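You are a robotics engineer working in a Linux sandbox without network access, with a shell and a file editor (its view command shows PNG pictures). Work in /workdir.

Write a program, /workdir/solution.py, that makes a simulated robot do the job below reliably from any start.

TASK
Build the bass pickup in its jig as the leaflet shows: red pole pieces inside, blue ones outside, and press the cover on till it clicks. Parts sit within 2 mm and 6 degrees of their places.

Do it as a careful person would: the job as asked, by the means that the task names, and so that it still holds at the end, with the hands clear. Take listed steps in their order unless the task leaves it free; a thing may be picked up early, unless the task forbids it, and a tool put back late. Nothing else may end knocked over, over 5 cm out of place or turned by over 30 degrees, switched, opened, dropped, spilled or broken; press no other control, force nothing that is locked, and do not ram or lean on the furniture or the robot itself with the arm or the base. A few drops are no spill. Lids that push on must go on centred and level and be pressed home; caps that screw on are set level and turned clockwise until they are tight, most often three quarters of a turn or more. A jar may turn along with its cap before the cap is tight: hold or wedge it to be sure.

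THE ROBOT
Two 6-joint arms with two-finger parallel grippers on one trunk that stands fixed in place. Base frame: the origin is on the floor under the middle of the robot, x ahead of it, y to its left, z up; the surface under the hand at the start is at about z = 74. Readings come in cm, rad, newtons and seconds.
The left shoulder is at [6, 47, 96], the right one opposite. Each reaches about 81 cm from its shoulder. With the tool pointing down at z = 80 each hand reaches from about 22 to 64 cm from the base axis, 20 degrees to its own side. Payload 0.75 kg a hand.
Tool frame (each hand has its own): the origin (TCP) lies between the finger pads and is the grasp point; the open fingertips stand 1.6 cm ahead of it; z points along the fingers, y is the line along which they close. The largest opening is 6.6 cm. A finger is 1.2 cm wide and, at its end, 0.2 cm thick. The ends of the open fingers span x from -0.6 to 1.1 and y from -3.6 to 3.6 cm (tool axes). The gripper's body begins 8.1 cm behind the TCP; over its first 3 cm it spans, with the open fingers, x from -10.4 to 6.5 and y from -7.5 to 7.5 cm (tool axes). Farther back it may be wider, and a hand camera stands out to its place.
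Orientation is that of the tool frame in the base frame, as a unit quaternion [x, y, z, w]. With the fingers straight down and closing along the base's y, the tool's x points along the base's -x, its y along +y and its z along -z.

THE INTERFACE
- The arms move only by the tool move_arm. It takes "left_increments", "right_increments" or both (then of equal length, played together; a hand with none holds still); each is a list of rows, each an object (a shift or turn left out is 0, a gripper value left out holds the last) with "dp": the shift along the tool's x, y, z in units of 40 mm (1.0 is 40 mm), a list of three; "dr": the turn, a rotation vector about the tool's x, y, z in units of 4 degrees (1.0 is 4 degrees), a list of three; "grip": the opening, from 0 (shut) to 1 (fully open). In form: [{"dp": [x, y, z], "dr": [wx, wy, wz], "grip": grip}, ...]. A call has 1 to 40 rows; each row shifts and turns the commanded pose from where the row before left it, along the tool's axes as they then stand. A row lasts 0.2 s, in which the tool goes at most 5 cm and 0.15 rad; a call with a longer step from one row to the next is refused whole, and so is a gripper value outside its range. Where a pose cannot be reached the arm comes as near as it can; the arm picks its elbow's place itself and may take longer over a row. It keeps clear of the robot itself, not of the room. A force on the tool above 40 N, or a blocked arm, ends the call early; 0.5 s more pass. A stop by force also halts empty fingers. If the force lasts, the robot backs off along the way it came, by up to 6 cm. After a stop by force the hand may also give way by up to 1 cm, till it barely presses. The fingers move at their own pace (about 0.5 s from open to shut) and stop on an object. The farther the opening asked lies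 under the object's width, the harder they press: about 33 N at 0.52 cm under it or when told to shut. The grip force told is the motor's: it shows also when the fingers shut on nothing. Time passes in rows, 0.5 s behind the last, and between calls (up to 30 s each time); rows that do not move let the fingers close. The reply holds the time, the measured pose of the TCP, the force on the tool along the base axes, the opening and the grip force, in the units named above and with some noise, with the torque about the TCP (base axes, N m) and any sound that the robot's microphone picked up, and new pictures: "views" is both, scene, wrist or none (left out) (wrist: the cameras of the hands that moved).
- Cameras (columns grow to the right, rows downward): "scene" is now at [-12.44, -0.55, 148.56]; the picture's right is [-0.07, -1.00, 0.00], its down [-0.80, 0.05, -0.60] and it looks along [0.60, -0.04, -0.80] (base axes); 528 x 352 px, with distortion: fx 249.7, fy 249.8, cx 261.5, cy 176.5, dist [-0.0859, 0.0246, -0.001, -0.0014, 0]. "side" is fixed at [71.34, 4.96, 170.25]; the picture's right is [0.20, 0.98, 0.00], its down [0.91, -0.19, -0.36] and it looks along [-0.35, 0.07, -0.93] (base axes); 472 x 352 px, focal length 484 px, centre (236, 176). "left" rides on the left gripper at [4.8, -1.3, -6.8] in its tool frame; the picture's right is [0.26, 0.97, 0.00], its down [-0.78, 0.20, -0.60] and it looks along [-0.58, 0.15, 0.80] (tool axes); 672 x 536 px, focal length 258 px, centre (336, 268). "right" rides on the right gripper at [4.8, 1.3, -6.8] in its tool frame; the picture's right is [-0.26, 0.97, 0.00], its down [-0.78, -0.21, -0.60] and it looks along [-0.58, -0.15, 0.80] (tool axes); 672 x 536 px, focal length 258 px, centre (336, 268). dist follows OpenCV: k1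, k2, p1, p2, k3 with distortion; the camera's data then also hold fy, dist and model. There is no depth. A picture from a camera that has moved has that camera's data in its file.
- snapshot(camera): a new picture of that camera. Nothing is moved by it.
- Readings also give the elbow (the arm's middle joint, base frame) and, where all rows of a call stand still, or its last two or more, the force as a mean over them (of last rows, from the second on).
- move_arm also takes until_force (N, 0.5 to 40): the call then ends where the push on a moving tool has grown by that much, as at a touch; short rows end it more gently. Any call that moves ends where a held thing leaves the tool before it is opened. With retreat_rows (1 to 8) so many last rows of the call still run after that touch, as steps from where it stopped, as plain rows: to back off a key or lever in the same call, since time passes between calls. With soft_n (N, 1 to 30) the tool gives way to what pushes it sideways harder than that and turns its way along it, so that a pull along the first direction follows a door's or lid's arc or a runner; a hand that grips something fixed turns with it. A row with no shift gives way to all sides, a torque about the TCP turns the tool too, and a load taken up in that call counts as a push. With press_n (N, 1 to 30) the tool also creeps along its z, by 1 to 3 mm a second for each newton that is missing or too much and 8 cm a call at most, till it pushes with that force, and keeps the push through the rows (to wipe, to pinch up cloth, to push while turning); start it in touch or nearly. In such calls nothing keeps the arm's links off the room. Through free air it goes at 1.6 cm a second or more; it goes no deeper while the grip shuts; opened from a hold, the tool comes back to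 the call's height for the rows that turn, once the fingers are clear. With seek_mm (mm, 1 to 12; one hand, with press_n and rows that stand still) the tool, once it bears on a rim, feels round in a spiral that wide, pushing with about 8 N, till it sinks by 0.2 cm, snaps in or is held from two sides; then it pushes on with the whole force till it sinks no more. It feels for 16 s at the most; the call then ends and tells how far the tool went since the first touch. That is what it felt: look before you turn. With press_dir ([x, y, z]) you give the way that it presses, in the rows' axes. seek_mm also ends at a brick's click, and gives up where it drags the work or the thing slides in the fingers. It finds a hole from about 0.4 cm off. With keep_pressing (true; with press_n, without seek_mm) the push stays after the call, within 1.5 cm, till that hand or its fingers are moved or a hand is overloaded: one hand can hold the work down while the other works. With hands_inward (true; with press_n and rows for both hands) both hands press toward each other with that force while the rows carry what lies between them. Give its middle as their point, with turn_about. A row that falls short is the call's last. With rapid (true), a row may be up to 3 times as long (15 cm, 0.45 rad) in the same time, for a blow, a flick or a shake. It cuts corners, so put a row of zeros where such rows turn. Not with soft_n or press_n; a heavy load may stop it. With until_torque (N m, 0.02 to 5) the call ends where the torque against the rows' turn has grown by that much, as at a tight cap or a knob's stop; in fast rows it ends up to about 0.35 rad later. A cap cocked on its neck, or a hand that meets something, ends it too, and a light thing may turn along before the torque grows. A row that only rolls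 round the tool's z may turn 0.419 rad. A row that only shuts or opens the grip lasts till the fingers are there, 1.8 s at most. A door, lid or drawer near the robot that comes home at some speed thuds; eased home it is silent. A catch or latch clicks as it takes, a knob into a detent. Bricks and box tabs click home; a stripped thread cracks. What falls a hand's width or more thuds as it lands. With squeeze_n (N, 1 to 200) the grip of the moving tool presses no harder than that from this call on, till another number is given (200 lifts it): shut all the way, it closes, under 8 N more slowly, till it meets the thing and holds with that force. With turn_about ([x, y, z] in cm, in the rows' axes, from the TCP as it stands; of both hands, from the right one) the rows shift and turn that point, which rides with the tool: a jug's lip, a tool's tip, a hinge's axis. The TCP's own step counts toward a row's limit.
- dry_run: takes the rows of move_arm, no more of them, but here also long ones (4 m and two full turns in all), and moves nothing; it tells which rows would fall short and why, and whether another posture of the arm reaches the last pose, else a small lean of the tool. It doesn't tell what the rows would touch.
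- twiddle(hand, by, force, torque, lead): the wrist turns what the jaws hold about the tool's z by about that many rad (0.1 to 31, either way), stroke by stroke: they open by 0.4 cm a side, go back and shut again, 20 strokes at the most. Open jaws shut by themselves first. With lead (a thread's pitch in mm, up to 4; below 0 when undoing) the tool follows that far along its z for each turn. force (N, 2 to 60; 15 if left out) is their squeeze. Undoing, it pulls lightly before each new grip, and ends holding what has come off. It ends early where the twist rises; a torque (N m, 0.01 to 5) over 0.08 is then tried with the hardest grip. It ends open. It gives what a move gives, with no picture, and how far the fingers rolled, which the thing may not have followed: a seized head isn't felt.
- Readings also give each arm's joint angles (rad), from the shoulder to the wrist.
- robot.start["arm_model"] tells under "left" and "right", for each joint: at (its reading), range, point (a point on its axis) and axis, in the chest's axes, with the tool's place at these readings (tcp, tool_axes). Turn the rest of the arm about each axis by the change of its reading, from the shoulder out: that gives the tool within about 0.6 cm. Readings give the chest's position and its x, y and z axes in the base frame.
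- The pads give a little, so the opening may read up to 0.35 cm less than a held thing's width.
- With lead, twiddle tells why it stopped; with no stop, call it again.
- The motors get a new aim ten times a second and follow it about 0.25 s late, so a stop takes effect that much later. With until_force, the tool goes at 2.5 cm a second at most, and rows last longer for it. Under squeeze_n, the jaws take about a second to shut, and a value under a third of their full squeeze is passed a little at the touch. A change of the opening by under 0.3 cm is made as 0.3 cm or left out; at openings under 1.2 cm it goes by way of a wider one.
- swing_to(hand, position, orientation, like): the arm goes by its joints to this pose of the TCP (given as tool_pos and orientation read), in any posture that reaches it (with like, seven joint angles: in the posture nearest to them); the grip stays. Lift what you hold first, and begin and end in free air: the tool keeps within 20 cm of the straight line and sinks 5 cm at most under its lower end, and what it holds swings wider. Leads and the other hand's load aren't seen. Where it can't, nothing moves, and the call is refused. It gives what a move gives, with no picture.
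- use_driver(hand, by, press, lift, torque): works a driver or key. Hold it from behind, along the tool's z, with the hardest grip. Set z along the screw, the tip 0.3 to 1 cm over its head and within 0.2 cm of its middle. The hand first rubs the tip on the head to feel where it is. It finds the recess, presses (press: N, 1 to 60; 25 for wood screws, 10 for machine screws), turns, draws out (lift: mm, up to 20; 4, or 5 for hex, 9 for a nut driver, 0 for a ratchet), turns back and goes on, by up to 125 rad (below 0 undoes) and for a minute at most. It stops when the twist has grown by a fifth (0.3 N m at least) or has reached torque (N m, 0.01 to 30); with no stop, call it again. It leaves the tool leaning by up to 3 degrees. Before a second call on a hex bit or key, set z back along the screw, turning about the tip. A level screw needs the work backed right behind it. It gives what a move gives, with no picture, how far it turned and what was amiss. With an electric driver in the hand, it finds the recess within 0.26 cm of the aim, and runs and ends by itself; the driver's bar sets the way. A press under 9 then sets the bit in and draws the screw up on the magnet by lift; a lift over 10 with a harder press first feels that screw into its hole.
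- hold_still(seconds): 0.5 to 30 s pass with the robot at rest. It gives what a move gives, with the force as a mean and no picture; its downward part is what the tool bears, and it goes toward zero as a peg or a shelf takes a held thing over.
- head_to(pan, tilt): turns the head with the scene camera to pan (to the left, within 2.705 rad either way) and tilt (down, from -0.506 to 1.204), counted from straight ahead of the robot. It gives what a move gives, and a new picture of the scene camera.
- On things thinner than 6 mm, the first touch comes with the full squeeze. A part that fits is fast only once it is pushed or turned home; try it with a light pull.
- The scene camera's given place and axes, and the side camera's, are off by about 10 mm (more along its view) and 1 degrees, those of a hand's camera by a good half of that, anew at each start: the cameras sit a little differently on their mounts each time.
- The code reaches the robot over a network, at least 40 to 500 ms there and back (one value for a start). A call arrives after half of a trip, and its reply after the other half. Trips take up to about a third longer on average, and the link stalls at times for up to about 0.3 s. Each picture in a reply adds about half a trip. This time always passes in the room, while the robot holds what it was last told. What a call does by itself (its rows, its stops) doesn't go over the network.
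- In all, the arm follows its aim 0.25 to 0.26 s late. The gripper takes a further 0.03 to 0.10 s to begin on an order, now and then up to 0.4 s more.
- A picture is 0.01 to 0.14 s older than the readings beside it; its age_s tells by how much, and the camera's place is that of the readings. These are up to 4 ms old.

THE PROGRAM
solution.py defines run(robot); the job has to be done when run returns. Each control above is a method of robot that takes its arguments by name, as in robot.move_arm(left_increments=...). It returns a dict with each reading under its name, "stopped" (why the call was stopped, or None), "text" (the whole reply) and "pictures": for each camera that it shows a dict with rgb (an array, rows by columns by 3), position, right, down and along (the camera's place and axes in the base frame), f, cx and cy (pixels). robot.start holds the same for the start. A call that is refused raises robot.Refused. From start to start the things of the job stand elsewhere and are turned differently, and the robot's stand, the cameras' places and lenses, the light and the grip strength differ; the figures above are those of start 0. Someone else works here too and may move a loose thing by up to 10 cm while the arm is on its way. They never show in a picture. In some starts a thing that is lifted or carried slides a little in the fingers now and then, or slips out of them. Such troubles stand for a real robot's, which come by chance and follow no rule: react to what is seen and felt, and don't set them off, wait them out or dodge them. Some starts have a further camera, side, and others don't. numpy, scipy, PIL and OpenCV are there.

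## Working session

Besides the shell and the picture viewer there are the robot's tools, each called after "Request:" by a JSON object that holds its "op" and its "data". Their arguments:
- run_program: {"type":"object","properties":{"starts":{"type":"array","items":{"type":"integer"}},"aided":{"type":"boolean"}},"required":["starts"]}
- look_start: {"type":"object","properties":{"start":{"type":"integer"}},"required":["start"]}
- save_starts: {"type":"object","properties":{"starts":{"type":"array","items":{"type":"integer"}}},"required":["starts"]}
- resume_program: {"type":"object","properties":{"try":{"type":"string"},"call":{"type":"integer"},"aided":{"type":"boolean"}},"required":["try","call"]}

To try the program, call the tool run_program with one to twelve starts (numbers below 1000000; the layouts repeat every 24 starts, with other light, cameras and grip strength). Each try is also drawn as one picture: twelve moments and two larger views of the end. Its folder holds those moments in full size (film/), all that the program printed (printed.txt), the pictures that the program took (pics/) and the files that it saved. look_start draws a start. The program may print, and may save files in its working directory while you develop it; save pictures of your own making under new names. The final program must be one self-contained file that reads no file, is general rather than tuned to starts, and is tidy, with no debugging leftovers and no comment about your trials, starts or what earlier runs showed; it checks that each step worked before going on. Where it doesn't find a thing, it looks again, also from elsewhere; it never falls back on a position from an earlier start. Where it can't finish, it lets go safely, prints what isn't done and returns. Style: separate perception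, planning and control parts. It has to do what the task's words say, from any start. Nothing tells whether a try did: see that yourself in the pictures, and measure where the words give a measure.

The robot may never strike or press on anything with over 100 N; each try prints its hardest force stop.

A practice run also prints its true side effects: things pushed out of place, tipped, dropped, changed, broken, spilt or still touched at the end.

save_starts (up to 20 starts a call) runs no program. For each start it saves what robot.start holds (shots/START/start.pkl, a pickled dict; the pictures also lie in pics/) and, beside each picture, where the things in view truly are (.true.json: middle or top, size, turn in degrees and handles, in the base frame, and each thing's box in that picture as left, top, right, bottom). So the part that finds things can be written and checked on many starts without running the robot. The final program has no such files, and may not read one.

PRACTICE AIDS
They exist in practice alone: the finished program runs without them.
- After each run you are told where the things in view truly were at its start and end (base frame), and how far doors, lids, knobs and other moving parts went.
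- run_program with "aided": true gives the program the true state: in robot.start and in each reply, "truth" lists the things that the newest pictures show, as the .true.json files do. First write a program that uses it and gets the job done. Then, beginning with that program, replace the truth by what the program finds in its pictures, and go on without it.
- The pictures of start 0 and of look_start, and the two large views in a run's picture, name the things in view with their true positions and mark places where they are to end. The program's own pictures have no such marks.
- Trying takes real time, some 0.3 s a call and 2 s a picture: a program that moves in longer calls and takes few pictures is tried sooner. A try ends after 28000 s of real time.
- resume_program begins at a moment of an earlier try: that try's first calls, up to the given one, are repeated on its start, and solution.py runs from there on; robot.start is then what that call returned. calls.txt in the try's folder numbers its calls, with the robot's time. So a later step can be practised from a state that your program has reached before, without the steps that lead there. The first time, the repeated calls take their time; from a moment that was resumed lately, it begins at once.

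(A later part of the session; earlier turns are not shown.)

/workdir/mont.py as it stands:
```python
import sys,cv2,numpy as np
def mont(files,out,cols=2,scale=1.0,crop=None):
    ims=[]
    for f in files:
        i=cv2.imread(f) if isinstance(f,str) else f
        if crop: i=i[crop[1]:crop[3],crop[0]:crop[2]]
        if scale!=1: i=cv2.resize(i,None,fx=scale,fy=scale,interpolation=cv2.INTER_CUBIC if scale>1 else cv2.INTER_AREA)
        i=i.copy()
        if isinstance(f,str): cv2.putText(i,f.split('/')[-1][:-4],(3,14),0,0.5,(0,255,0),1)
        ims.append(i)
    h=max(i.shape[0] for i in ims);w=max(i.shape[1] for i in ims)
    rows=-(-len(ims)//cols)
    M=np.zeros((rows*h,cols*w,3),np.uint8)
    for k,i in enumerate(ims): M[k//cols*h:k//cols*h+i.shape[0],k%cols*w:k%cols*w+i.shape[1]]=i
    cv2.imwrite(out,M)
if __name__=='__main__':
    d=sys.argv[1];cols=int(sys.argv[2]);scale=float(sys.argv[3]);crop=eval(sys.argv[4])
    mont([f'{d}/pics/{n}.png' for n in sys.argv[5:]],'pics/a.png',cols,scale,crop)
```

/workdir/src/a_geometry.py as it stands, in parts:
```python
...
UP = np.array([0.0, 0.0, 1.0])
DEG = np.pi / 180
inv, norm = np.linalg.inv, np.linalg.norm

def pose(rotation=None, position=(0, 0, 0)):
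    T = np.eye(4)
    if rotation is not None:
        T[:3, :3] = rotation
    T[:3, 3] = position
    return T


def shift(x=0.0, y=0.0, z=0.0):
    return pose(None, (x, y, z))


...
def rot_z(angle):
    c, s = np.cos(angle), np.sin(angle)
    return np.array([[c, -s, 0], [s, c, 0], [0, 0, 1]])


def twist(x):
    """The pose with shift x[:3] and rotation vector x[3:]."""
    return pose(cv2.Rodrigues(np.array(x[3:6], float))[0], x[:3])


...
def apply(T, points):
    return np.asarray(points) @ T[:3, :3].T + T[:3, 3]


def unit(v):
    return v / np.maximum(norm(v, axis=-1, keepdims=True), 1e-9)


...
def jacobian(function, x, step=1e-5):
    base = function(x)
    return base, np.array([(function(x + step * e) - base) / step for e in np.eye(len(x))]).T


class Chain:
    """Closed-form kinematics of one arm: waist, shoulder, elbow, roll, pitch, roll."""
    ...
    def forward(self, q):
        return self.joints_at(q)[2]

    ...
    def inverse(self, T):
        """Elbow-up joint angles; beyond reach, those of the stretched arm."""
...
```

View /workdir/pics/a.png

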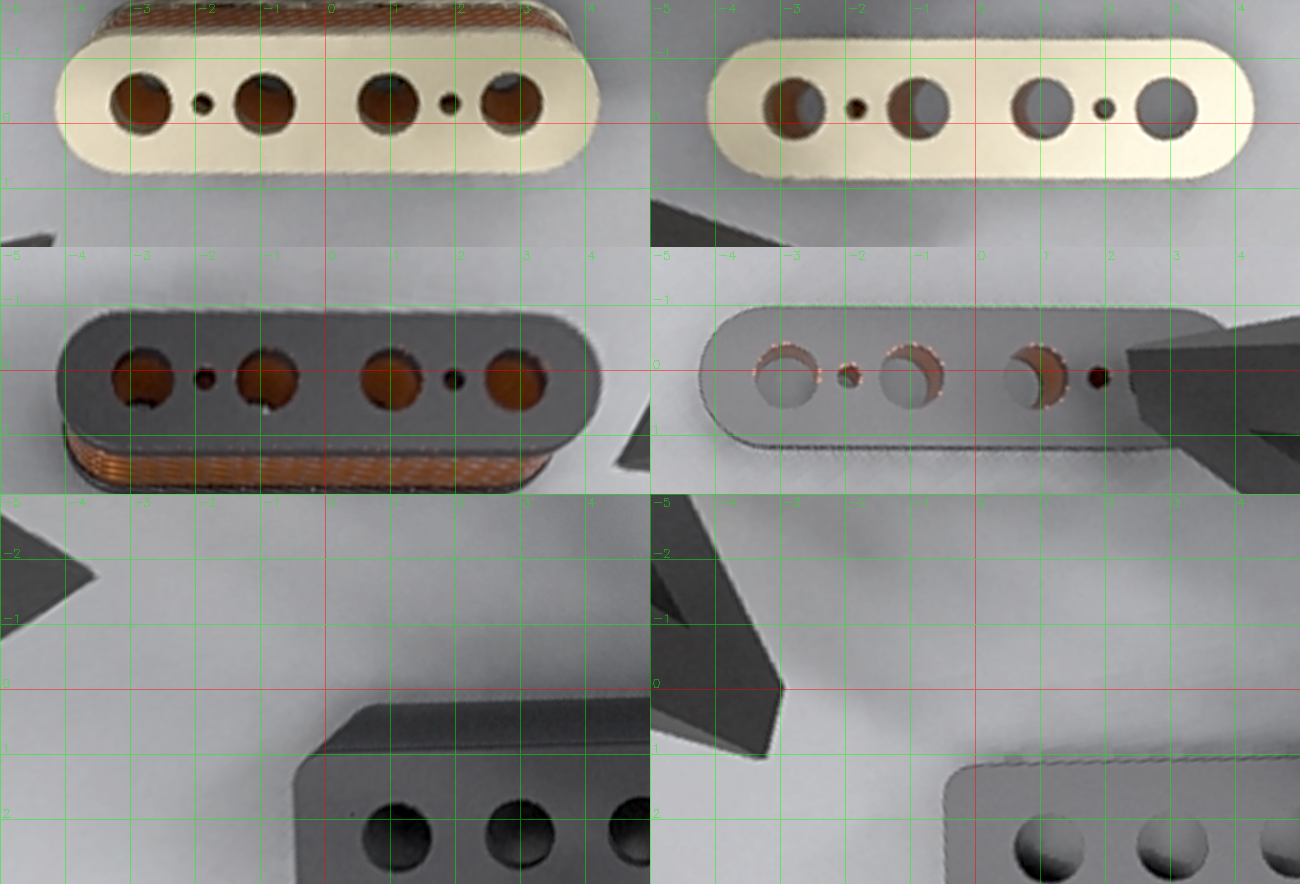

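```bash
cd /workdir; cat > src/b_models.py <<'E'

# ======================================================================================
# What the things look like
# ======================================================================================

TABLE_Z = 74.0
PLATE_TOP = 1.7                     # above the table
HOLE_X = (-2.85, -0.95, 0.95, 2.85)
ROW_Y = 1.13                        # each coil's distance from the middle of the plate
PIN_X, PIN_HEIGHT = 1.9, 0.9

# Weights that turn a colour into one signed channel; ANY takes every change of colour.
ANY, YELLOW, RED, BLUE = (0, 0, 0), (0.5, 0.5, -1), (1, -0.5, -0.5), (-0.7, -0.3, 1)


class Solid:
    """A convex body."""

    def __init__(self, corners, planes=None):
        self.corners = np.asarray(corners, float)
        if planes is None:
            planes = np.unique(ConvexHull(self.corners).equations.round(6), axis=0)
        self.planes = planes

    @classmethod
    def box(cls, x, y, z):
        return cls(list(itertools.product(x, y, z)))

    def moved(self, T):
        normals = self.planes[:, :3] @ T[:3, :3].T
        return Solid(apply(T, self.corners),
                     np.c_[normals, self.planes[:, 3] - normals @ T[:3, 3]])

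    def distance(self, points):
        """Signed distance, a little short near corners."""
        return (points @ self.planes[:, :3].T + self.planes[:, 3]).max(axis=-1)

    def hides(self, eye, points, margin):
        """Which lines of sight pass through the body, grown by margin."""
        start = self.planes[:, :3] @ eye + self.planes[:, 3] - margin
        slope = (points - eye) @ self.planes[:, :3].T
        t = -start / np.where(abs(slope) < 1e-9, 1e-9, slope)
        enter = np.where(slope < 0, t, 0).max(axis=1)
        leave = np.where(slope >= 0, t, 1).min(axis=1)
        return enter < leave


@dataclass
class Edges:
    """Points on visible edges, the edges' directions, the way out of the face, a colour."""
    points: np.ndarray
    tangents: np.ndarray
    outward: np.ndarray
    colour: np.ndarray
    group: np.ndarray

    @classmethod
    def of(cls, points, tangents, outward, colour=ANY, group=0):
        rows = [np.broadcast_to(np.asarray(a, float), np.shape(points))
                for a in (points, tangents, outward, colour)]
        return cls(*rows, np.full(len(points), group))

    @classmethod
    def level(cls, curve, z, colour=ANY, group=0):
        points, normals = curve
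        return cls.of(points + z * UP, np.cross(UP, normals), normals, colour, group)

    @classmethod
    def line(cls, a, b, outward, colour=ANY, group=0, step=0.1):
        a, b = np.asarray(a, float), np.asarray(b, float)
        count = max(1, round(norm(b - a) / step))
        points = a + (b - a) * (np.arange(count)[:, None] + 0.5) / count
        return cls.of(points, unit(b - a), outward, colour, group)

    def __add__(self, other):
        return Edges(*(np.concatenate([a, b])
                       for a, b in zip(vars(self).values(), vars(other).values())))

    def __getitem__(self, keep):
        return Edges(*(a[keep] for a in vars(self).values()))

    def moved(self, T):
        R = T[:3, :3].T
        return Edges(apply(T, self.points), self.tangents @ R, self.outward @ R, self.colour,
                     self.group)

    def facing(self, eye):
        return np.sum((eye - self.points) * self.outward, axis=1) > 0


def circle(radius, count, x=0.0, y=0.0):
    angles = (np.arange(count) + 0.5) * 2 * np.pi / count
    normals = np.c_[np.cos(angles), np.sin(angles), np.zeros(count)]
    return normals * radius + (x, y, 0), normals


def rounded_box(length, width, radius, count):
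    """Evenly spaced points, with normals, round a rectangle with rounded corners."""
    a, b = length / 2 - radius, width / 2 - radius
    arc = np.pi / 2 * radius
    s = (np.arange(count // 4) + 0.5) / (count // 4) * (b + arc + a)
    angle = np.clip((s - b) / radius, 0, np.pi / 2)
    normals = np.c_[np.cos(angle), np.sin(angle), 0 * s]
    points = np.c_[a - np.maximum(s - b - arc, 0), np.minimum(s, b), 0 * s] + radius * normals
    mirrors = [(sx, sy, 1) for sx in (1, -1) for sy in (1, -1)]
    return np.vstack([points * m for m in mirrors]), np.vstack([normals * m for m in mirrors])


OUTLINE, HOLES, FOOT = 0, 1, 2      # groups of edges


class Slab:
    """A flat part with holes. Its origin is the middle of its foot, x is its long axis."""

    def __init__(self, length, width, height, corner, holes=(), colour=ANY, foot=True):
        self.length, self.width, self.height, self.foot = length, width, height, foot
        self.rim = rounded_box(length, width, corner, 160)
        self.top = Edges.level(self.rim, height, colour, OUTLINE)
        for x, y, radius in holes:
            ring = circle(radius, 20 if radius > 0.3 else 8, x, y)
            self.top += Edges.level(ring, height, ANY, HOLES)
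        rim = self.rim[0][np.r_[True, np.any(np.diff(self.rim[1], axis=0) != 0, axis=1)]]
        self.solid = Solid(np.vstack([rim, rim + height * UP]))

    def edges(self, eye):
        if not self.foot:
            return self.top
        foot = Edges.level(self.rim, 0.0, ANY, FOOT)[::2]
        return self.top + foot[np.sum(unit(eye - foot.points) * foot.outward, axis=1) > 0.2]


class Rod:
    """A pole piece: a steel cylinder, painted from a band upward. Its origin is its foot."""

    def __init__(self, height, band, colour, radius=0.45):
        self.height, self.band, self.colour, self.radius = height, band, colour, radius
        self.length = self.width = 2 * radius
        self.ring = circle(radius, 36)
        rim = self.ring[0][::3]
        self.solid = Solid(np.vstack([rim, rim + height * UP]))

    def edges(self, eye):
        top = Edges.level(self.ring, self.height, self.colour, OUTLINE)
        band = Edges.level(self.ring, self.band, self.colour, OUTLINE)
        foot = Edges.level(self.ring, 0.0, ANY, FOOT)
        near = top.facing(eye)
        top.outward = unit(top.outward + UP)
        band.outward = unit(band.outward - UP)
        edges = top[~near if eye[2] > self.height else near] + band[near] + foot[near]
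        reach = norm(eye[:2])
        if reach > 1.5 * self.radius:
            for side in (1, -1):
                normal = rot_z(np.arctan2(eye[1], eye[0])
                               + side * np.arccos(self.radius / reach))[:, 0]
                low, mid, high = (normal * self.radius + z * UP
                                  for z in (0.05, self.band, self.height - 0.05))
                edges += Edges.line(mid, high, normal, self.colour, OUTLINE, 0.08)
                edges += Edges.line(low, mid, normal, ANY, FOOT, 0.12)
        return edges


PLATE = Slab(9.6, 5.4, 0.0001, 0.4, colour=YELLOW, foot=False)
COIL = Slab(8.4, 2.16, 1.3, 1.08,
            [(x, 0, 0.475) for x in HOLE_X] + [(x, 0, 0.16) for x in (-PIN_X, PIN_X)])
COVER = Slab(8.9, 4.9, 1.75, 0.5, [(x, y, 0.525) for x in HOLE_X for y in (-ROW_Y, ROW_Y)])
SHAPES = {"black coil": COIL, "cream coil": COIL, "cover": COVER,
          "red pole": Rod(2.1, 1.15, RED), "blue pole": Rod(1.9, 1.0, BLUE)}

# The hand, in tool axes. A finger is given by sections (z, least x, greatest x, thickness).
FULL_OPENING = 6.6
FINGER_SECTIONS = ((1.65, -0.18, 0.88, 0.2), (-1.8, -1.9, 1.5, 1.9), (-3.2, -2.8, 2.75, 2.45),
                   (-6.9, -2.4, 2.4, 2.45))


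def finger_piece(lower, upper, side):
    return Solid([(x, side * t, z) for z, x0, x1, thickness in (lower, upper)
                  for x in (x0, x1) for t in (0, thickness)])


FINGER_PIECES = [(side, finger_piece(lower, upper, side)) for side in (1, -1)
                 for lower, upper in zip(FINGER_SECTIONS, FINGER_SECTIONS[1:])]
HAND_BODY = [Solid.box((-2.4, 3.2), (-7.6, 7.6), (-9.4, -6.8)),
             Solid.box((-3.8, 2.4), (-3.2, 3.2), (-23.0, -9.0)),
             Solid([(x, y, z) for x, z in ((5.9, -6.6), (6.7, -7.9), (5.1, -9.1), (4.4, -7.2))
                    for y in (-2.5, 2.5)]),
             Solid([(x, y, z) for x, z in ((-10.3, -8.7), (-11.4, -11), (-7.4, -13.2), (-3.8, -11))
                    for y in (-2.6, 2.6)])]


def finger_solids(opening):
    return [piece.moved(shift(y=side * opening / 2)) for side, piece in FINGER_PIECES]

E
cat > src/c_fitting.py <<'E'

# ======================================================================================
# Perception: fitting models to pictures
# ======================================================================================


class View:
    """One picture, the pose of its camera, and the bodies that stand before the lens."""

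    def __init__(self, picture):
        self.f = picture["f"]
        self.centre = np.array([picture["cx"], picture["cy"]]) - 0.5
        rgb = picture["rgb"]
        if picture.get("dist") is not None:
            K = np.array([[self.f, 0, self.centre[0]], [0, self.f, self.centre[1]], [0, 0, 1]])
            rgb = cv2.undistort(rgb, K, np.asarray(picture["dist"], float))
        self.rgb = rgb.astype(np.float32)
        self.size = np.array(rgb.shape[1::-1])
        axes = np.transpose([picture["right"], picture["down"], picture["along"]])
        self.T = pose(Rotation.from_matrix(axes).as_matrix(), picture["position"])
        self.screens = []
        fine = cv2.cvtColor(self.rgb - cv2.GaussianBlur(self.rgb, (0, 0), 1.5), cv2.COLOR_RGB2GRAY)
        self.grain = max(0.7, 1.5 * float(np.median(abs(fine[::3, ::3]))))

    @property
    def eye(self):
        return self.T[:3, 3]

    def project(self, points):
        local = (np.asarray(points) - self.eye) @ self.T[:3, :3]
        return local[..., :2] / np.maximum(local[..., 2:], 1e-3) * self.f + self.centre

    def rays(self, pixels):
        flat = (np.asarray(pixels, float) - self.centre) / self.f
        return np.concatenate([flat, np.ones_like(flat[..., :1])], -1) @ self.T[:3, :3].T

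    def at_height(self, pixels, z):
        rays = self.rays(pixels)
        return self.eye + rays * (z - self.eye[2]) / np.minimum(rays[..., 2:], -1e-3)

    def sees(self, points, screens=(), margin=0.08):
        pixels = self.project(points)
        seen = np.all((pixels > 3) & (pixels < self.size - 4), axis=1)
        for solid in itertools.chain(self.screens, screens):
            seen &= ~solid.hides(self.eye, points, margin)
        return seen

    def silhouette(self, solids, grow=0):
        """Pixels covered by the solids."""
        mask = np.zeros(self.rgb.shape[:2], np.uint8)
        for solid in solids:
            corners = solid.corners
            depth = (corners - self.eye) @ self.T[:3, 2] - 0.3
            cuts = [corners[i] + (corners[j] - corners[i]) * depth[i] / (depth[i] - depth[j])
                    for i in np.flatnonzero(depth > 0) for j in np.flatnonzero(depth <= 0)]
            points = np.array(list(corners[depth > 0]) + cuts)
            if len(points) >= 3:
                hull = cv2.convexHull(np.clip(self.project(points), -2e4, 2e4).astype(np.int32))
                cv2.fillConvexPoly(mask, hull, 1)
        return cv2.dilate(mask, np.ones((2 * grow + 1,) * 2, np.uint8)) > 0


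def sample(image, pixels):
    flat = pixels.reshape(-1, 2).astype(np.float32)
    grid = np.zeros((len(flat) // 1000 + 1, 1000, 2), np.float32)
    grid.reshape(-1, 2)[:len(flat)] = flat
    values = cv2.remap(image, grid, None, cv2.INTER_CUBIC, borderMode=cv2.BORDER_REPLICATE)
    return values.reshape((-1,) + image.shape[2:])[:len(flat)].reshape(
        pixels.shape[:-1] + image.shape[2:])


def in_picture(view, edges):
    """The edges' pixels and their outward normals there."""
    pixels = view.project(edges.points)
    along = unit(view.project(edges.points + 0.01 * edges.tangents) - pixels)
    normals = along[:, ::-1] * (1, -1)
    out = view.project(edges.points + 0.01 * edges.outward) - pixels
    return pixels, normals * np.where(np.sum(normals * out, axis=1) < 0, -1, 1)[:, None]


def contrast(inner, outer, colour):
    """The step from inner to outer, in each edge's own channel."""
    step = inner - outer
    return np.where(colour.any(axis=-1), np.sum(step * colour, axis=-1), norm(step, axis=-1) / 1.7)


def search_edges(view, edges, reach):
    """Looks across each edge for the nearest clear step: pixels, normals and trust."""
    pixels, normals = in_picture(view, edges)
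    offsets = np.arange(-reach - 1.25, reach + 1.3, 0.25)
    lines = pixels[:, None] + offsets[:, None] * normals[:, None]
    along = (normals[:, ::-1] * (1, -1))[:, None]
    profile = sum(sample(view.rgb, lines + k * along) for k in (-0.9, 0, 0.9)) / 3
    steps = contrast(profile[:, :-8], profile[:, 8:], edges.colour[:, None])
    before, here, after = steps[:, :-2], steps[:, 1:-1], steps[:, 2:]
    offsets = offsets[5:-5]
    clear = np.maximum(here - 2.0 * view.grain, 0) * (here >= before) * (here > after)
    best = np.argmax(np.sqrt(clear) * np.exp(-(offsets / reach) ** 2), axis=1)
    a, b, c, clear = (v[np.arange(len(best)), best] for v in (before, here, after, clear))
    found = offsets[best] + 0.125 * np.clip((a - c) / np.minimum(a - 2 * b + c, -1e-6), -1, 1)
    return pixels + found[:, None] * normals, normals, clear / (clear + 2.5 * view.grain)


@dataclass
class Fit:
    T: np.ndarray
    x: np.ndarray = None
    information: np.ndarray = None      # what the pictures tell about x
    matched: np.ndarray = field(default_factory=lambda: np.zeros(3))    # by group of edges
    shown: np.ndarray = field(default_factory=lambda: np.zeros(3))

    def support(self, *groups):
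        """The share of the visible edges that were found where the model has them."""
        groups = list(groups or (OUTLINE, HOLES, FOOT))
        return self.matched[groups].sum() / max(self.shown[groups].sum(), 12)


def fit_model(views, shape, place, spread, reaches=(6, 4, 3, 2, 2), screens=(), x=None):
    """Finds the x for which the shape, posed at place(x), lies on the pictures' edges.

    spread is how far each element of x is expected to be from zero.
    """
    spread = np.asarray(spread, float)
    x = np.zeros(len(spread)) if x is None else np.array(x, float)
    for reach in reaches:
        T, found = place(x), []
        for view in views:
            edges = shape.edges(apply(inv(T), view.eye))
            edges = edges[view.sees(apply(T, edges.points), screens)]
            if len(edges.points):
                found.append((view, edges, *search_edges(view, edges.moved(T), reach)))
        if not found:
            return Fit(T, x, np.zeros((len(x), len(x))))

        def misses(x):
            T = place(x)
            return np.concatenate([np.sum((view.project(apply(T, edges.points)) - pixels) * normals,
                                          axis=1) for view, edges, pixels, normals, _ in found])

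        trust = np.concatenate([item[4] for item in found])
        miss, J = jacobian(misses, x)
        step = np.zeros(len(x))
        for scale in np.array([0.6, 0.3, 0.2, 0.2]) * reach:
            weight = trust / (1 + ((miss + J @ step) / scale) ** 2) ** 2 / 0.5 ** 2
            information = J.T @ (J * weight[:, None])
            step = -np.linalg.solve(information + np.diag(spread ** -2),
                                    J.T @ (weight * miss) + x / spread ** 2)
        x = x + step
    groups = np.concatenate([item[1].group for item in found])
    matched = np.minimum(1.5 * trust, 1) * np.exp(-(misses(x) / 1.0) ** 4)
    return Fit(place(x), x, information, np.bincount(groups, matched, 3),
               np.bincount(groups, None, 3).astype(float))


def turned_about(T, point, x):
    """T, turned by x[3:] about a point and shifted by x[:3], all in the outer frame."""
    return pose(None, point) @ twist(x) @ pose(None, -np.asarray(point)) @ T


def fit_free(views, shape, T, shifts, turns, **options):
    """Fits all six freedoms, along and about the base axes, with these spreads."""
    middle = apply(T, shape.height * UP)
    return fit_model(views, shape, lambda x: turned_about(T, middle, x), np.r_[shifts, turns],
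                     **options)

E
cat > devload.py <<'E'
import pickle,sys,glob,time
for _f in sorted(glob.glob('/workdir/src/[a-z]_*.py')): exec(compile(open(_f).read(),_f,'exec'))
np.set_printoptions(precision=2,suppress=True,linewidth=200,floatmode='fixed',sign=' ')
from mont import mont
def bgr(p): return np.ascontiguousarray(np.clip(p['rgb'] if isinstance(p,dict) else p.rgb,0,255).astype(np.uint8)[...,::-1])
def gam(i,g=0.55): return (255*(i/255.)**g).astype(np.uint8)
def view3(h,pic,opening=6.6,_c={}):
    if not _c: _c['st']=pickle.load(open('shots/3/start.pkl','rb'));_c['cal']=pickle.load(open('cal3.pkl','rb'))
    K=Chain(_c['st'],h);M0,dq,M=_c['cal'][h];v=View(pic)
    v.tool=K.forward(K.inverse(v.T@inv(M0))+dq);v.T=v.tool@M;v.M=M;v.screens=[s.moved(v.tool) for s in finger_solids(opening)];return v
def rect(v,T,xr,yr,ppc):
    X,Y=np.meshgrid(np.arange(xr[0]*ppc,xr[1]*ppc)/ppc,np.arange(yr[0]*ppc,yr[1]*ppc)/ppc)
    uv=v.project(apply(T,np.stack([X,Y,0*X],-1))).astype(np.float32)
    return np.ascontiguousarray(np.clip(cv2.remap(v.rgb,uv[...,0],uv[...,1],cv2.INTER_CUBIC),0,255).astype(np.uint8)[...,::-1])
def grid(im,xr,yr,ppc,step=1,col=(0,255,0)):
    o=im.copy()
    for x in np.arange(np.ceil(xr[0]),xr[1],step): cv2.line(o,(int((x-xr[0])*ppc),0),(int((x-xr[0])*ppc),9999),col if x else (0,0,255));cv2.putText(o,'%g'%x,(int((x-xr[0])*ppc)+2,12),0,.4,col)
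    for y in np.arange(np.ceil(yr[0]),yr[1],step): cv2.line(o,(0,int((y-yr[0])*ppc)),(9999,int((y-yr[0])*ppc)),col if y else (0,0,255));cv2.putText(o,'%g'%y,(2,int((y-yr[0])*ppc)-2),0,.4,col)
    return cv2.addWeighted(im,.55,o,.45,0)
def overlay(v,items,size=330,pad=12,g=.7,text='',screens=()):
    """crop round the first item; draws model edge points of all (shape,T)"""
    U=[]
    for sh,T in items:
        e=sh.edges(apply(inv(T),v.eye));P=apply(T,e.points);U.append((v.project(P),v.sees(P,screens)))
    u=np.clip(U[0][0],0,v.size);c=(u.min(0)+u.max(0))/2;s=size/(np.ptp(u,axis=0).max()+2*pad)
    A=np.array([[s,0,size/2-s*c[0]],[0,s,size/2-s*c[1]]]);im=gam(cv2.warpAffine(bgr(v),A,(size,size),flags=cv2.INTER_CUBIC),g)
    for k,(u,ok) in enumerate(U):
        for p in (u[ok]-c)*s+size/2: cv2.circle(im,(int(p[0]*16),int(p[1]*16)),14,[(0,255,0),(255,255,0),(255,0,255)][min(k,2)],-1,cv2.LINE_AA,4)
    cv2.putText(im,text,(3,14),0,.45,(0,255,255));return im
def dims(views,make,d0,T,free=(0,1,2,5),iters=6):
    """joint fit of shape dimensions and pose; each view may shift a little"""
    d=np.array(d0,float);n=len(d);x=np.zeros(6);sh=np.zeros((len(views),3))
    for reach in (4,3,2,2,2,2)[:iters]:
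        F=[]
        for k,v in enumerate(views):
            Tk=shift(*sh[k])@T@twist(x);eye=apply(inv(Tk),v.eye);e=make(d).edges(eye);ok=v.sees(apply(Tk,e.points))
            if ok.sum()>10: F.append((k,v,eye,ok,len(ok),*search_edges(v,e[ok].moved(Tk),reach)))
        def res(z):
            S=make(z[:n]);xx=np.zeros(6);xx[list(free)]=z[n:n+len(free)];s=z[n+len(free):].reshape(-1,3);o=[]
            for k,v,eye,ok,m,px,nr,w in F:
                P=S.edges(eye).points
                o.append(np.sum((v.project(apply(shift(*s[k])@T@twist(xx),P[ok]))-px)*nr,1)*np.sqrt(w) if len(P)==m else np.zeros(ok.sum()))
            return np.concatenate(o+[s.ravel()/0.02,(z[:n]-d0)/0.5])
        z0=np.r_[d,x[list(free)],sh.ravel()];r,J=jacobian(res,z0);st=np.zeros(len(z0))
        for i in range(6):
            w=1/(1+((r+J@st)/(0.2*reach))**2)**2;w[-sh.size-n:]=1;st=-np.linalg.solve(J.T@(J*w[:,None])+1e-6*np.eye(len(z0)),J.T@(w*r))
        z=z0+st;d=z[:n];x[list(free)]=z[n:n+len(free)];sh=z[n+len(free):].reshape(-1,3)
    return d,T@twist(x),sh
E
cat > an.py <<'E'
from devload import *
np.set_printoptions(precision=3)
L=pickle.load(open('runs/006_start3/log.pkl','rb'))
ims=[]
def V(tag): return [view3(e[1],e[3]['pictures'][e[1]]) for e in L if e[0]==tag]
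coil=lambda d:Slab(d[0],d[1],d[2],d[1]/2-1e-3,[(x*d[3],0,d[4]) for x in(-1.5,-.5,.5,1.5)]+[(x*d[3],0,d[5]) for x in(-1,1)])
for tag,c,yaw in(('cream',(44.6,-16.6),-69),('black',(61.6,-23.7),93)):
    vs=V(tag);T=pose(rot_z(yaw*DEG),[*c,74])
    f=fit_free(vs,COIL,T,[.5]*3,[.01,.01,.1],reaches=(8,6,4,3,2));print(tag,f.T[:3,3],f.support(0),f.support(1),f.support(2))
    d,T,sh=dims(vs,coil,[8.4,2.16,1.3,1.9,.475,.16],f.T);print(d,T[:3,3],abs(sh).max())
    ims+=[overlay(vs[k],[(COIL,T)]) for k in(1,2)]
vs=V('cover');T=pose(rot_z(-115*DEG),[41.9,-35.9,74])
f=fit_free(vs,COVER,T,[.5]*3,[.01,.01,.1],reaches=(12,8,6,4,3,2));print(f.T[:3,3],f.support(0),f.support(1),f.support(2))
d,T,sh=dims(vs,lambda d:Slab(d[0],d[1],d[2],d[3],[(x*d[4],y*d[5],d[6]) for x in(-1.5,-.5,.5,1.5) for y in(-1,1)]),[8.9,4.9,1.75,.5,1.9,1.13,.525],f.T);print(d,T[:3,3],abs(sh).max())
ims+=[overlay(vs[k],[(COVER,T)]) for k in(0,2)]
for tag,c,name in(('red',(36.4,21.7),'red pole'),('blue',(44.1,21.8),'blue pole'),('blue',(42.9,17.9),'blue pole')):
    vs=V(tag);S=SHAPES[name];f=fit_free(vs,S,shift(*c,74),[.5]*3,[1e-4]*3,reaches=(8,6,4,3,2));print(tag,f.T[:3,3],f.support(0),f.support(2))
    d,T,sh=dims(vs,lambda d:Rod(d[0],d[1],S.colour,d[2]),[S.height,S.band,S.radius],f.T,free=(0,1,2));print(d,T[:3,3],abs(sh).max())
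    ims+=[overlay(vs[k],[(Rod(d[0],d[1],S.colour,d[2]),T)]) for k in(1,3)]
mont(ims,'pics/a.png',4)
E
time python3 an.py
```

```text
cream [ 44.505 -16.613  73.939] 0.6594654375789292 0.6267830188861321 0.8386660377902823
[ 8.410  2.134  1.229  1.914  0.480  0.164] [ 44.484 -16.602  74.021] 0.04543499720219977
black [ 61.632 -23.642  73.948] 0.7598474651771233 0.6318938950497534 0.608991275668988
[ 8.435  2.203  1.178  1.916  0.486  0.157] [ 61.620 -23.654  74.087] 0.03220069708508661
[ 41.421 -35.979  74.004] 0.5561822900900419 0.5009558653726236 0.35456895377901154
[ 8.944  4.991  1.642  0.527  1.905  1.146  0.546] [ 41.478 -36.004  74.037] 0.0723200432624683
red [ 36.486  21.549  73.863] 0.5022885924327908 0.553663727551575
[ 2.057  1.155  0.467] [ 36.480  21.552  73.891] 0.023464218867291442
blue [ 44.169  21.773  73.915] 0.6849730208963979 0.6611641425323417
[ 1.792  0.924  0.463] [ 44.171  21.776  74.009] 0.015294515144800926
blue [ 43.016  17.794  73.909] 0.6625875644571261 0.6820174479230111
[ 1.824  0.947  0.459] [ 43.025  17.796  73.965] 0.02251087912959979
real	0m7.060s
user	0m5.908s
sys	0m0.460s
```

View /workdir/pics/a.png

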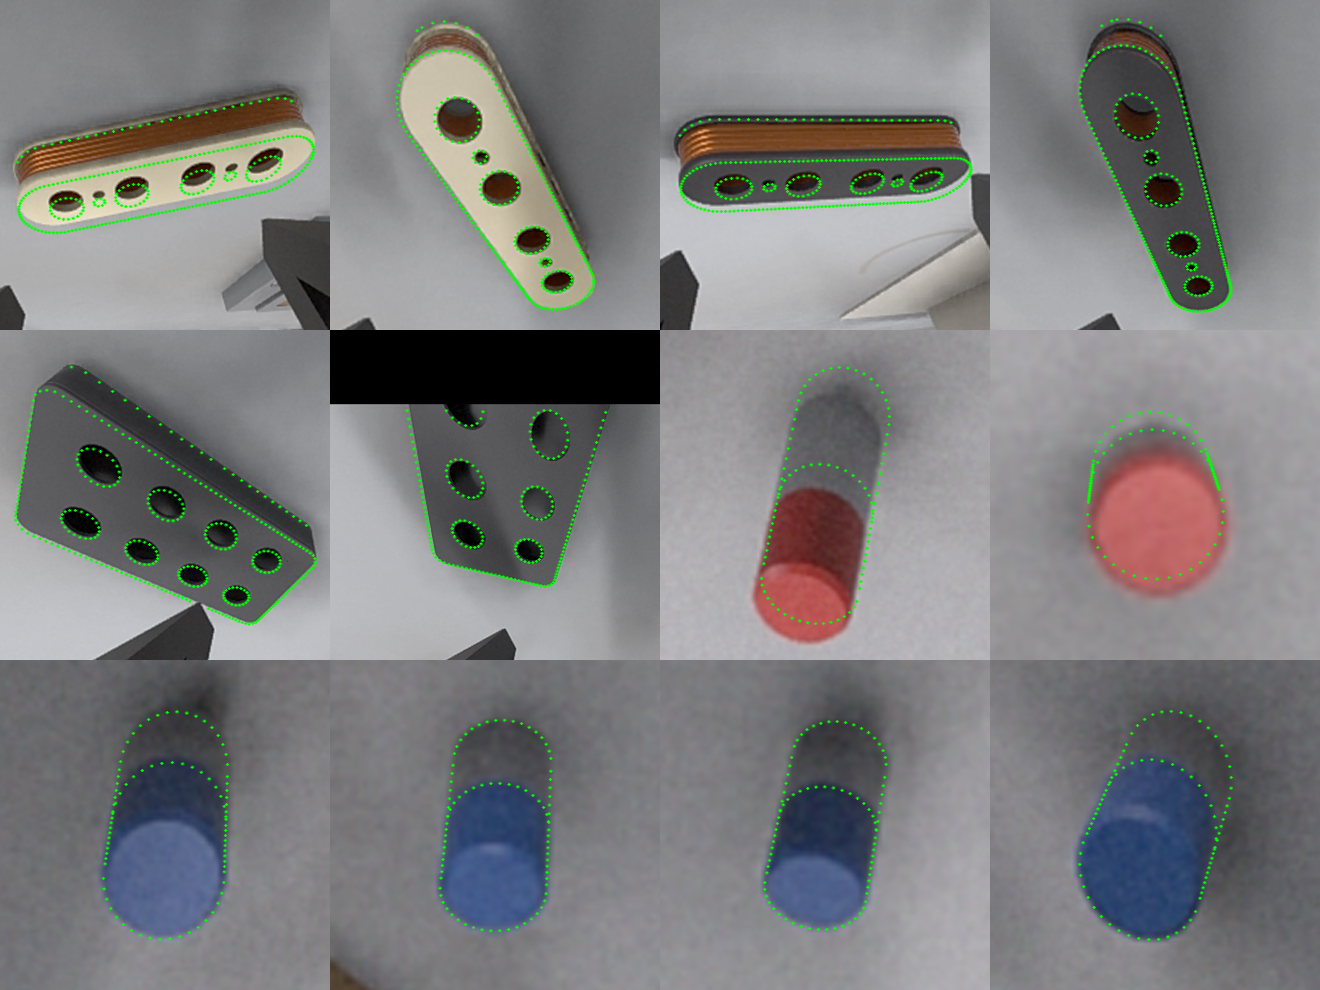

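```bash
cd /workdir && ls -la . src runs && cat src/a_geometry.py
```

```text
.:
total 4644
drwxr-xr-x  7 agent agent    4096 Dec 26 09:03 .
drwxr-xr-x 22 root  root     4096 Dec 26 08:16 ..
-rw-r--r--  1 agent agent    1598 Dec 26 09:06 an.py
-rw-r--r--  1 agent agent     937 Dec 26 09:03 cal3.pkl
-rw-r--r--  1 agent agent    2524 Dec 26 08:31 dev0.py
-rw-r--r--  1 agent agent    1048 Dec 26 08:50 dev1.py
-rw-r--r--  1 agent agent    3596 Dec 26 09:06 devload.py
-rw-r--r--  1 agent agent    1082 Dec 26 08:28 kin0.py
-rw-r--r--  1 agent agent     918 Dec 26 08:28 mont.py
drwxr-xr-x  2 agent agent    4096 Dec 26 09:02 pics
-rw-r--r--  1 agent agent    1102 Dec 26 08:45 plot.py
-rw-r--r--  1 agent agent 4669767 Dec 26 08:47 pnp3.pkl
drwxr-xr-x  6 agent agent    4096 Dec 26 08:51 runs
drwxr-xr-x 26 agent agent    4096 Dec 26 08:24 shots
-rw-r--r--  1 agent agent    7705 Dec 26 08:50 solution.py
drwxr-xr-x  2 agent agent    4096 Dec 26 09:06 src
drwxr-xr-x  3 agent agent    4096 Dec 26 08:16 start0
-rw-r--r--  1 agent agent     638 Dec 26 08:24 tab.py
-rw-r--r--  1 agent agent    3793 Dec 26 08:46 vis0.py

runs:
total 24
drwxr-xr-x 6 agent agent 4096 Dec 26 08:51 .
drwxr-xr-x 7 agent agent 4096 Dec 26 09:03 ..
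drwxr-xr-x 3 agent agent 4096 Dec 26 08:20 002_start1
drwxr-xr-x 4 agent agent 4096 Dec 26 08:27 004_start0
drwxr-xr-x 4 agent agent 4096 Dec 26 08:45 005_start3
drwxr-xr-x 4 agent agent 4096 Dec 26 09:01 006_start3

src:
total 36
drwxr-xr-x 2 agent agent 4096 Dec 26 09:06 .
drwxr-xr-x 7 agent agent 4096 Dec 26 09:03 ..
-rw-r--r-- 1 agent agent 4857 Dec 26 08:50 a_geometry.py
-rw-r--r-- 1 agent agent 8198 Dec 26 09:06 b_models.py
-rw-r--r-- 1 agent agent 7768 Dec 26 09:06 c_fitting.py
import itertools
from dataclasses import dataclass, field

import cv2
import numpy as np
from scipy.optimize import least_squares
from scipy.spatial import ConvexHull
from scipy.spatial.transform import Rotation

# ======================================================================================
# Geometry (cm, rad; poses are 4 x 4 matrices)
# ======================================================================================

UP = np.array([0.0, 0.0, 1.0])
DEG = np.pi / 180
inv, norm = np.linalg.inv, np.linalg.norm


def pose(rotation=None, position=(0, 0, 0)):
    T = np.eye(4)
    if rotation is not None:
        T[:3, :3] = rotation
    T[:3, 3] = position
    return T


def shift(x=0.0, y=0.0, z=0.0):
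    return pose(None, (x, y, z))


def rot_y(angle):
    c, s = np.cos(angle), np.sin(angle)
    return np.array([[c, 0, s], [0, 1, 0], [-s, 0, c]])


def rot_z(angle):
    c, s = np.cos(angle), np.sin(angle)
    return np.array([[c, -s, 0], [s, c, 0], [0, 0, 1]])


def twist(x):
    """The pose with shift x[:3] and rotation vector x[3:]."""
    return pose(cv2.Rodrigues(np.array(x[3:6], float))[0], x[:3])


def untwist(T):
    R = T[:3, :3]
    axis = np.array([R[2, 1] - R[1, 2], R[0, 2] - R[2, 0], R[1, 0] - R[0, 1]]) / 2
    sine, cosine = norm(axis), (np.trace(R) - 1) / 2
    if cosine < -0.9:
        return np.r_[T[:3, 3], Rotation.from_matrix(R).as_rotvec()]
    return np.r_[T[:3, 3], axis * (np.arctan2(sine, cosine) / sine if sine > 1e-12 else 1.0)]


def apply(T, points):
    return np.asarray(points) @ T[:3, :3].T + T[:3, 3]


def unit(v):
    return v / np.maximum(norm(v, axis=-1, keepdims=True), 1e-9)


def wrap(angle):
    return (angle + np.pi) % (2 * np.pi) - np.pi


def yaw_of(T):
    return np.arctan2(T[1, 0], T[0, 0])


def tilt_of(T):
    return np.arccos(np.clip(T[2, 2], -1, 1))


def hand_axes(heading, lean):
    """Fingers down, closing axis level, tips swung by lean toward heading.

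    With a positive lean the hand camera is underneath, with a negative one on top.
    """
    return rot_z(heading) @ rot_y(np.pi - lean)


def jacobian(function, x, step=1e-5):
    base = function(x)
    return base, np.array([(function(x + step * e) - base) / step for e in np.eye(len(x))]).T


class Chain:
    """Closed-form kinematics of one arm: waist, shoulder, elbow, roll, pitch, roll."""

    def __init__(self, start, side):
        model = start["arm_model"][side]
        chest = pose(Rotation.from_matrix(np.transpose(start["chest axes"])).as_matrix(),
                     start["chest position"])
        points, tcp = apply(chest, model["point"]), apply(chest, model["tcp"])
        self.shoulder, elbow, wrist = points[1], points[3], points[5]
        self.upper, self.fore = norm(elbow - self.shoulder), norm(wrist - elbow)
        self.hand = norm(tcp - wrist)
        self.crank = np.arccos((elbow - self.shoulder)[2] / self.upper) - model["at"][1]
        ranges = np.array(model["range"])[[0, 1, 3, 4, 5, 6]]
        self.low, self.high = ranges[:, 0] + 0.08, ranges[:, 1] - 0.08
        axes = Rotation.from_matrix(np.transpose(model["tool_axes"])).as_matrix()
        self.at_start = chest @ pose(axes, model["tcp"])

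    def joints_at(self, q):
        """Elbow, wrist centre and tool pose."""
        out = np.array([np.cos(q[0]), np.sin(q[0]), 0.0])
        a, b = q[1] + self.crank, q[1] + q[2]
        elbow = self.shoulder + self.upper * (np.sin(a) * out + np.cos(a) * UP)
        wrist = elbow + self.fore * (np.sin(b) * out + np.cos(b) * UP)
        R = rot_z(q[0]) @ rot_y(b) @ rot_z(q[3]) @ rot_y(q[4]) @ rot_z(q[5])
        return elbow, wrist, pose(R, wrist + self.hand * R[:, 2])

    def forward(self, q):
        return self.joints_at(q)[2]

    def span(self, T):
        """Distance from the shoulder to the wrist centre."""
        return norm(T[:3, 3] - self.hand * T[:3, 2] - self.shoulder)

    def inverse(self, T):
        """Elbow-up joint angles; beyond reach, those of the stretched arm."""
        d = T[:3, 3] - self.hand * T[:3, 2] - self.shoulder
        cosine = (d @ d - self.upper ** 2 - self.fore ** 2) / (2 * self.upper * self.fore)
        bend = np.arccos(np.clip(cosine, -1, 1))
        a = np.arctan2(norm(d[:2]), d[2]) - np.arctan2(self.fore * np.sin(bend),
                                                       self.upper + self.fore * np.cos(bend))
        waist = np.arctan2(d[1], d[0])
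        W = (rot_z(waist) @ rot_y(a + bend)).T @ T[:3, :3]
        return np.array([waist, a - self.crank, bend + self.crank, np.arctan2(W[1, 2], W[0, 2]),
                         np.arccos(np.clip(W[2, 2], -1, 1)), np.arctan2(W[2, 1], -W[2, 0])])

    def gravity_levers(self, q):
        """Relative gravity load on the shoulder and the elbow."""
        fore = np.sin(q[1] + q[2])
        return 0.6 * np.sin(q[1] + self.crank) + 0.4 * fore, fore
```

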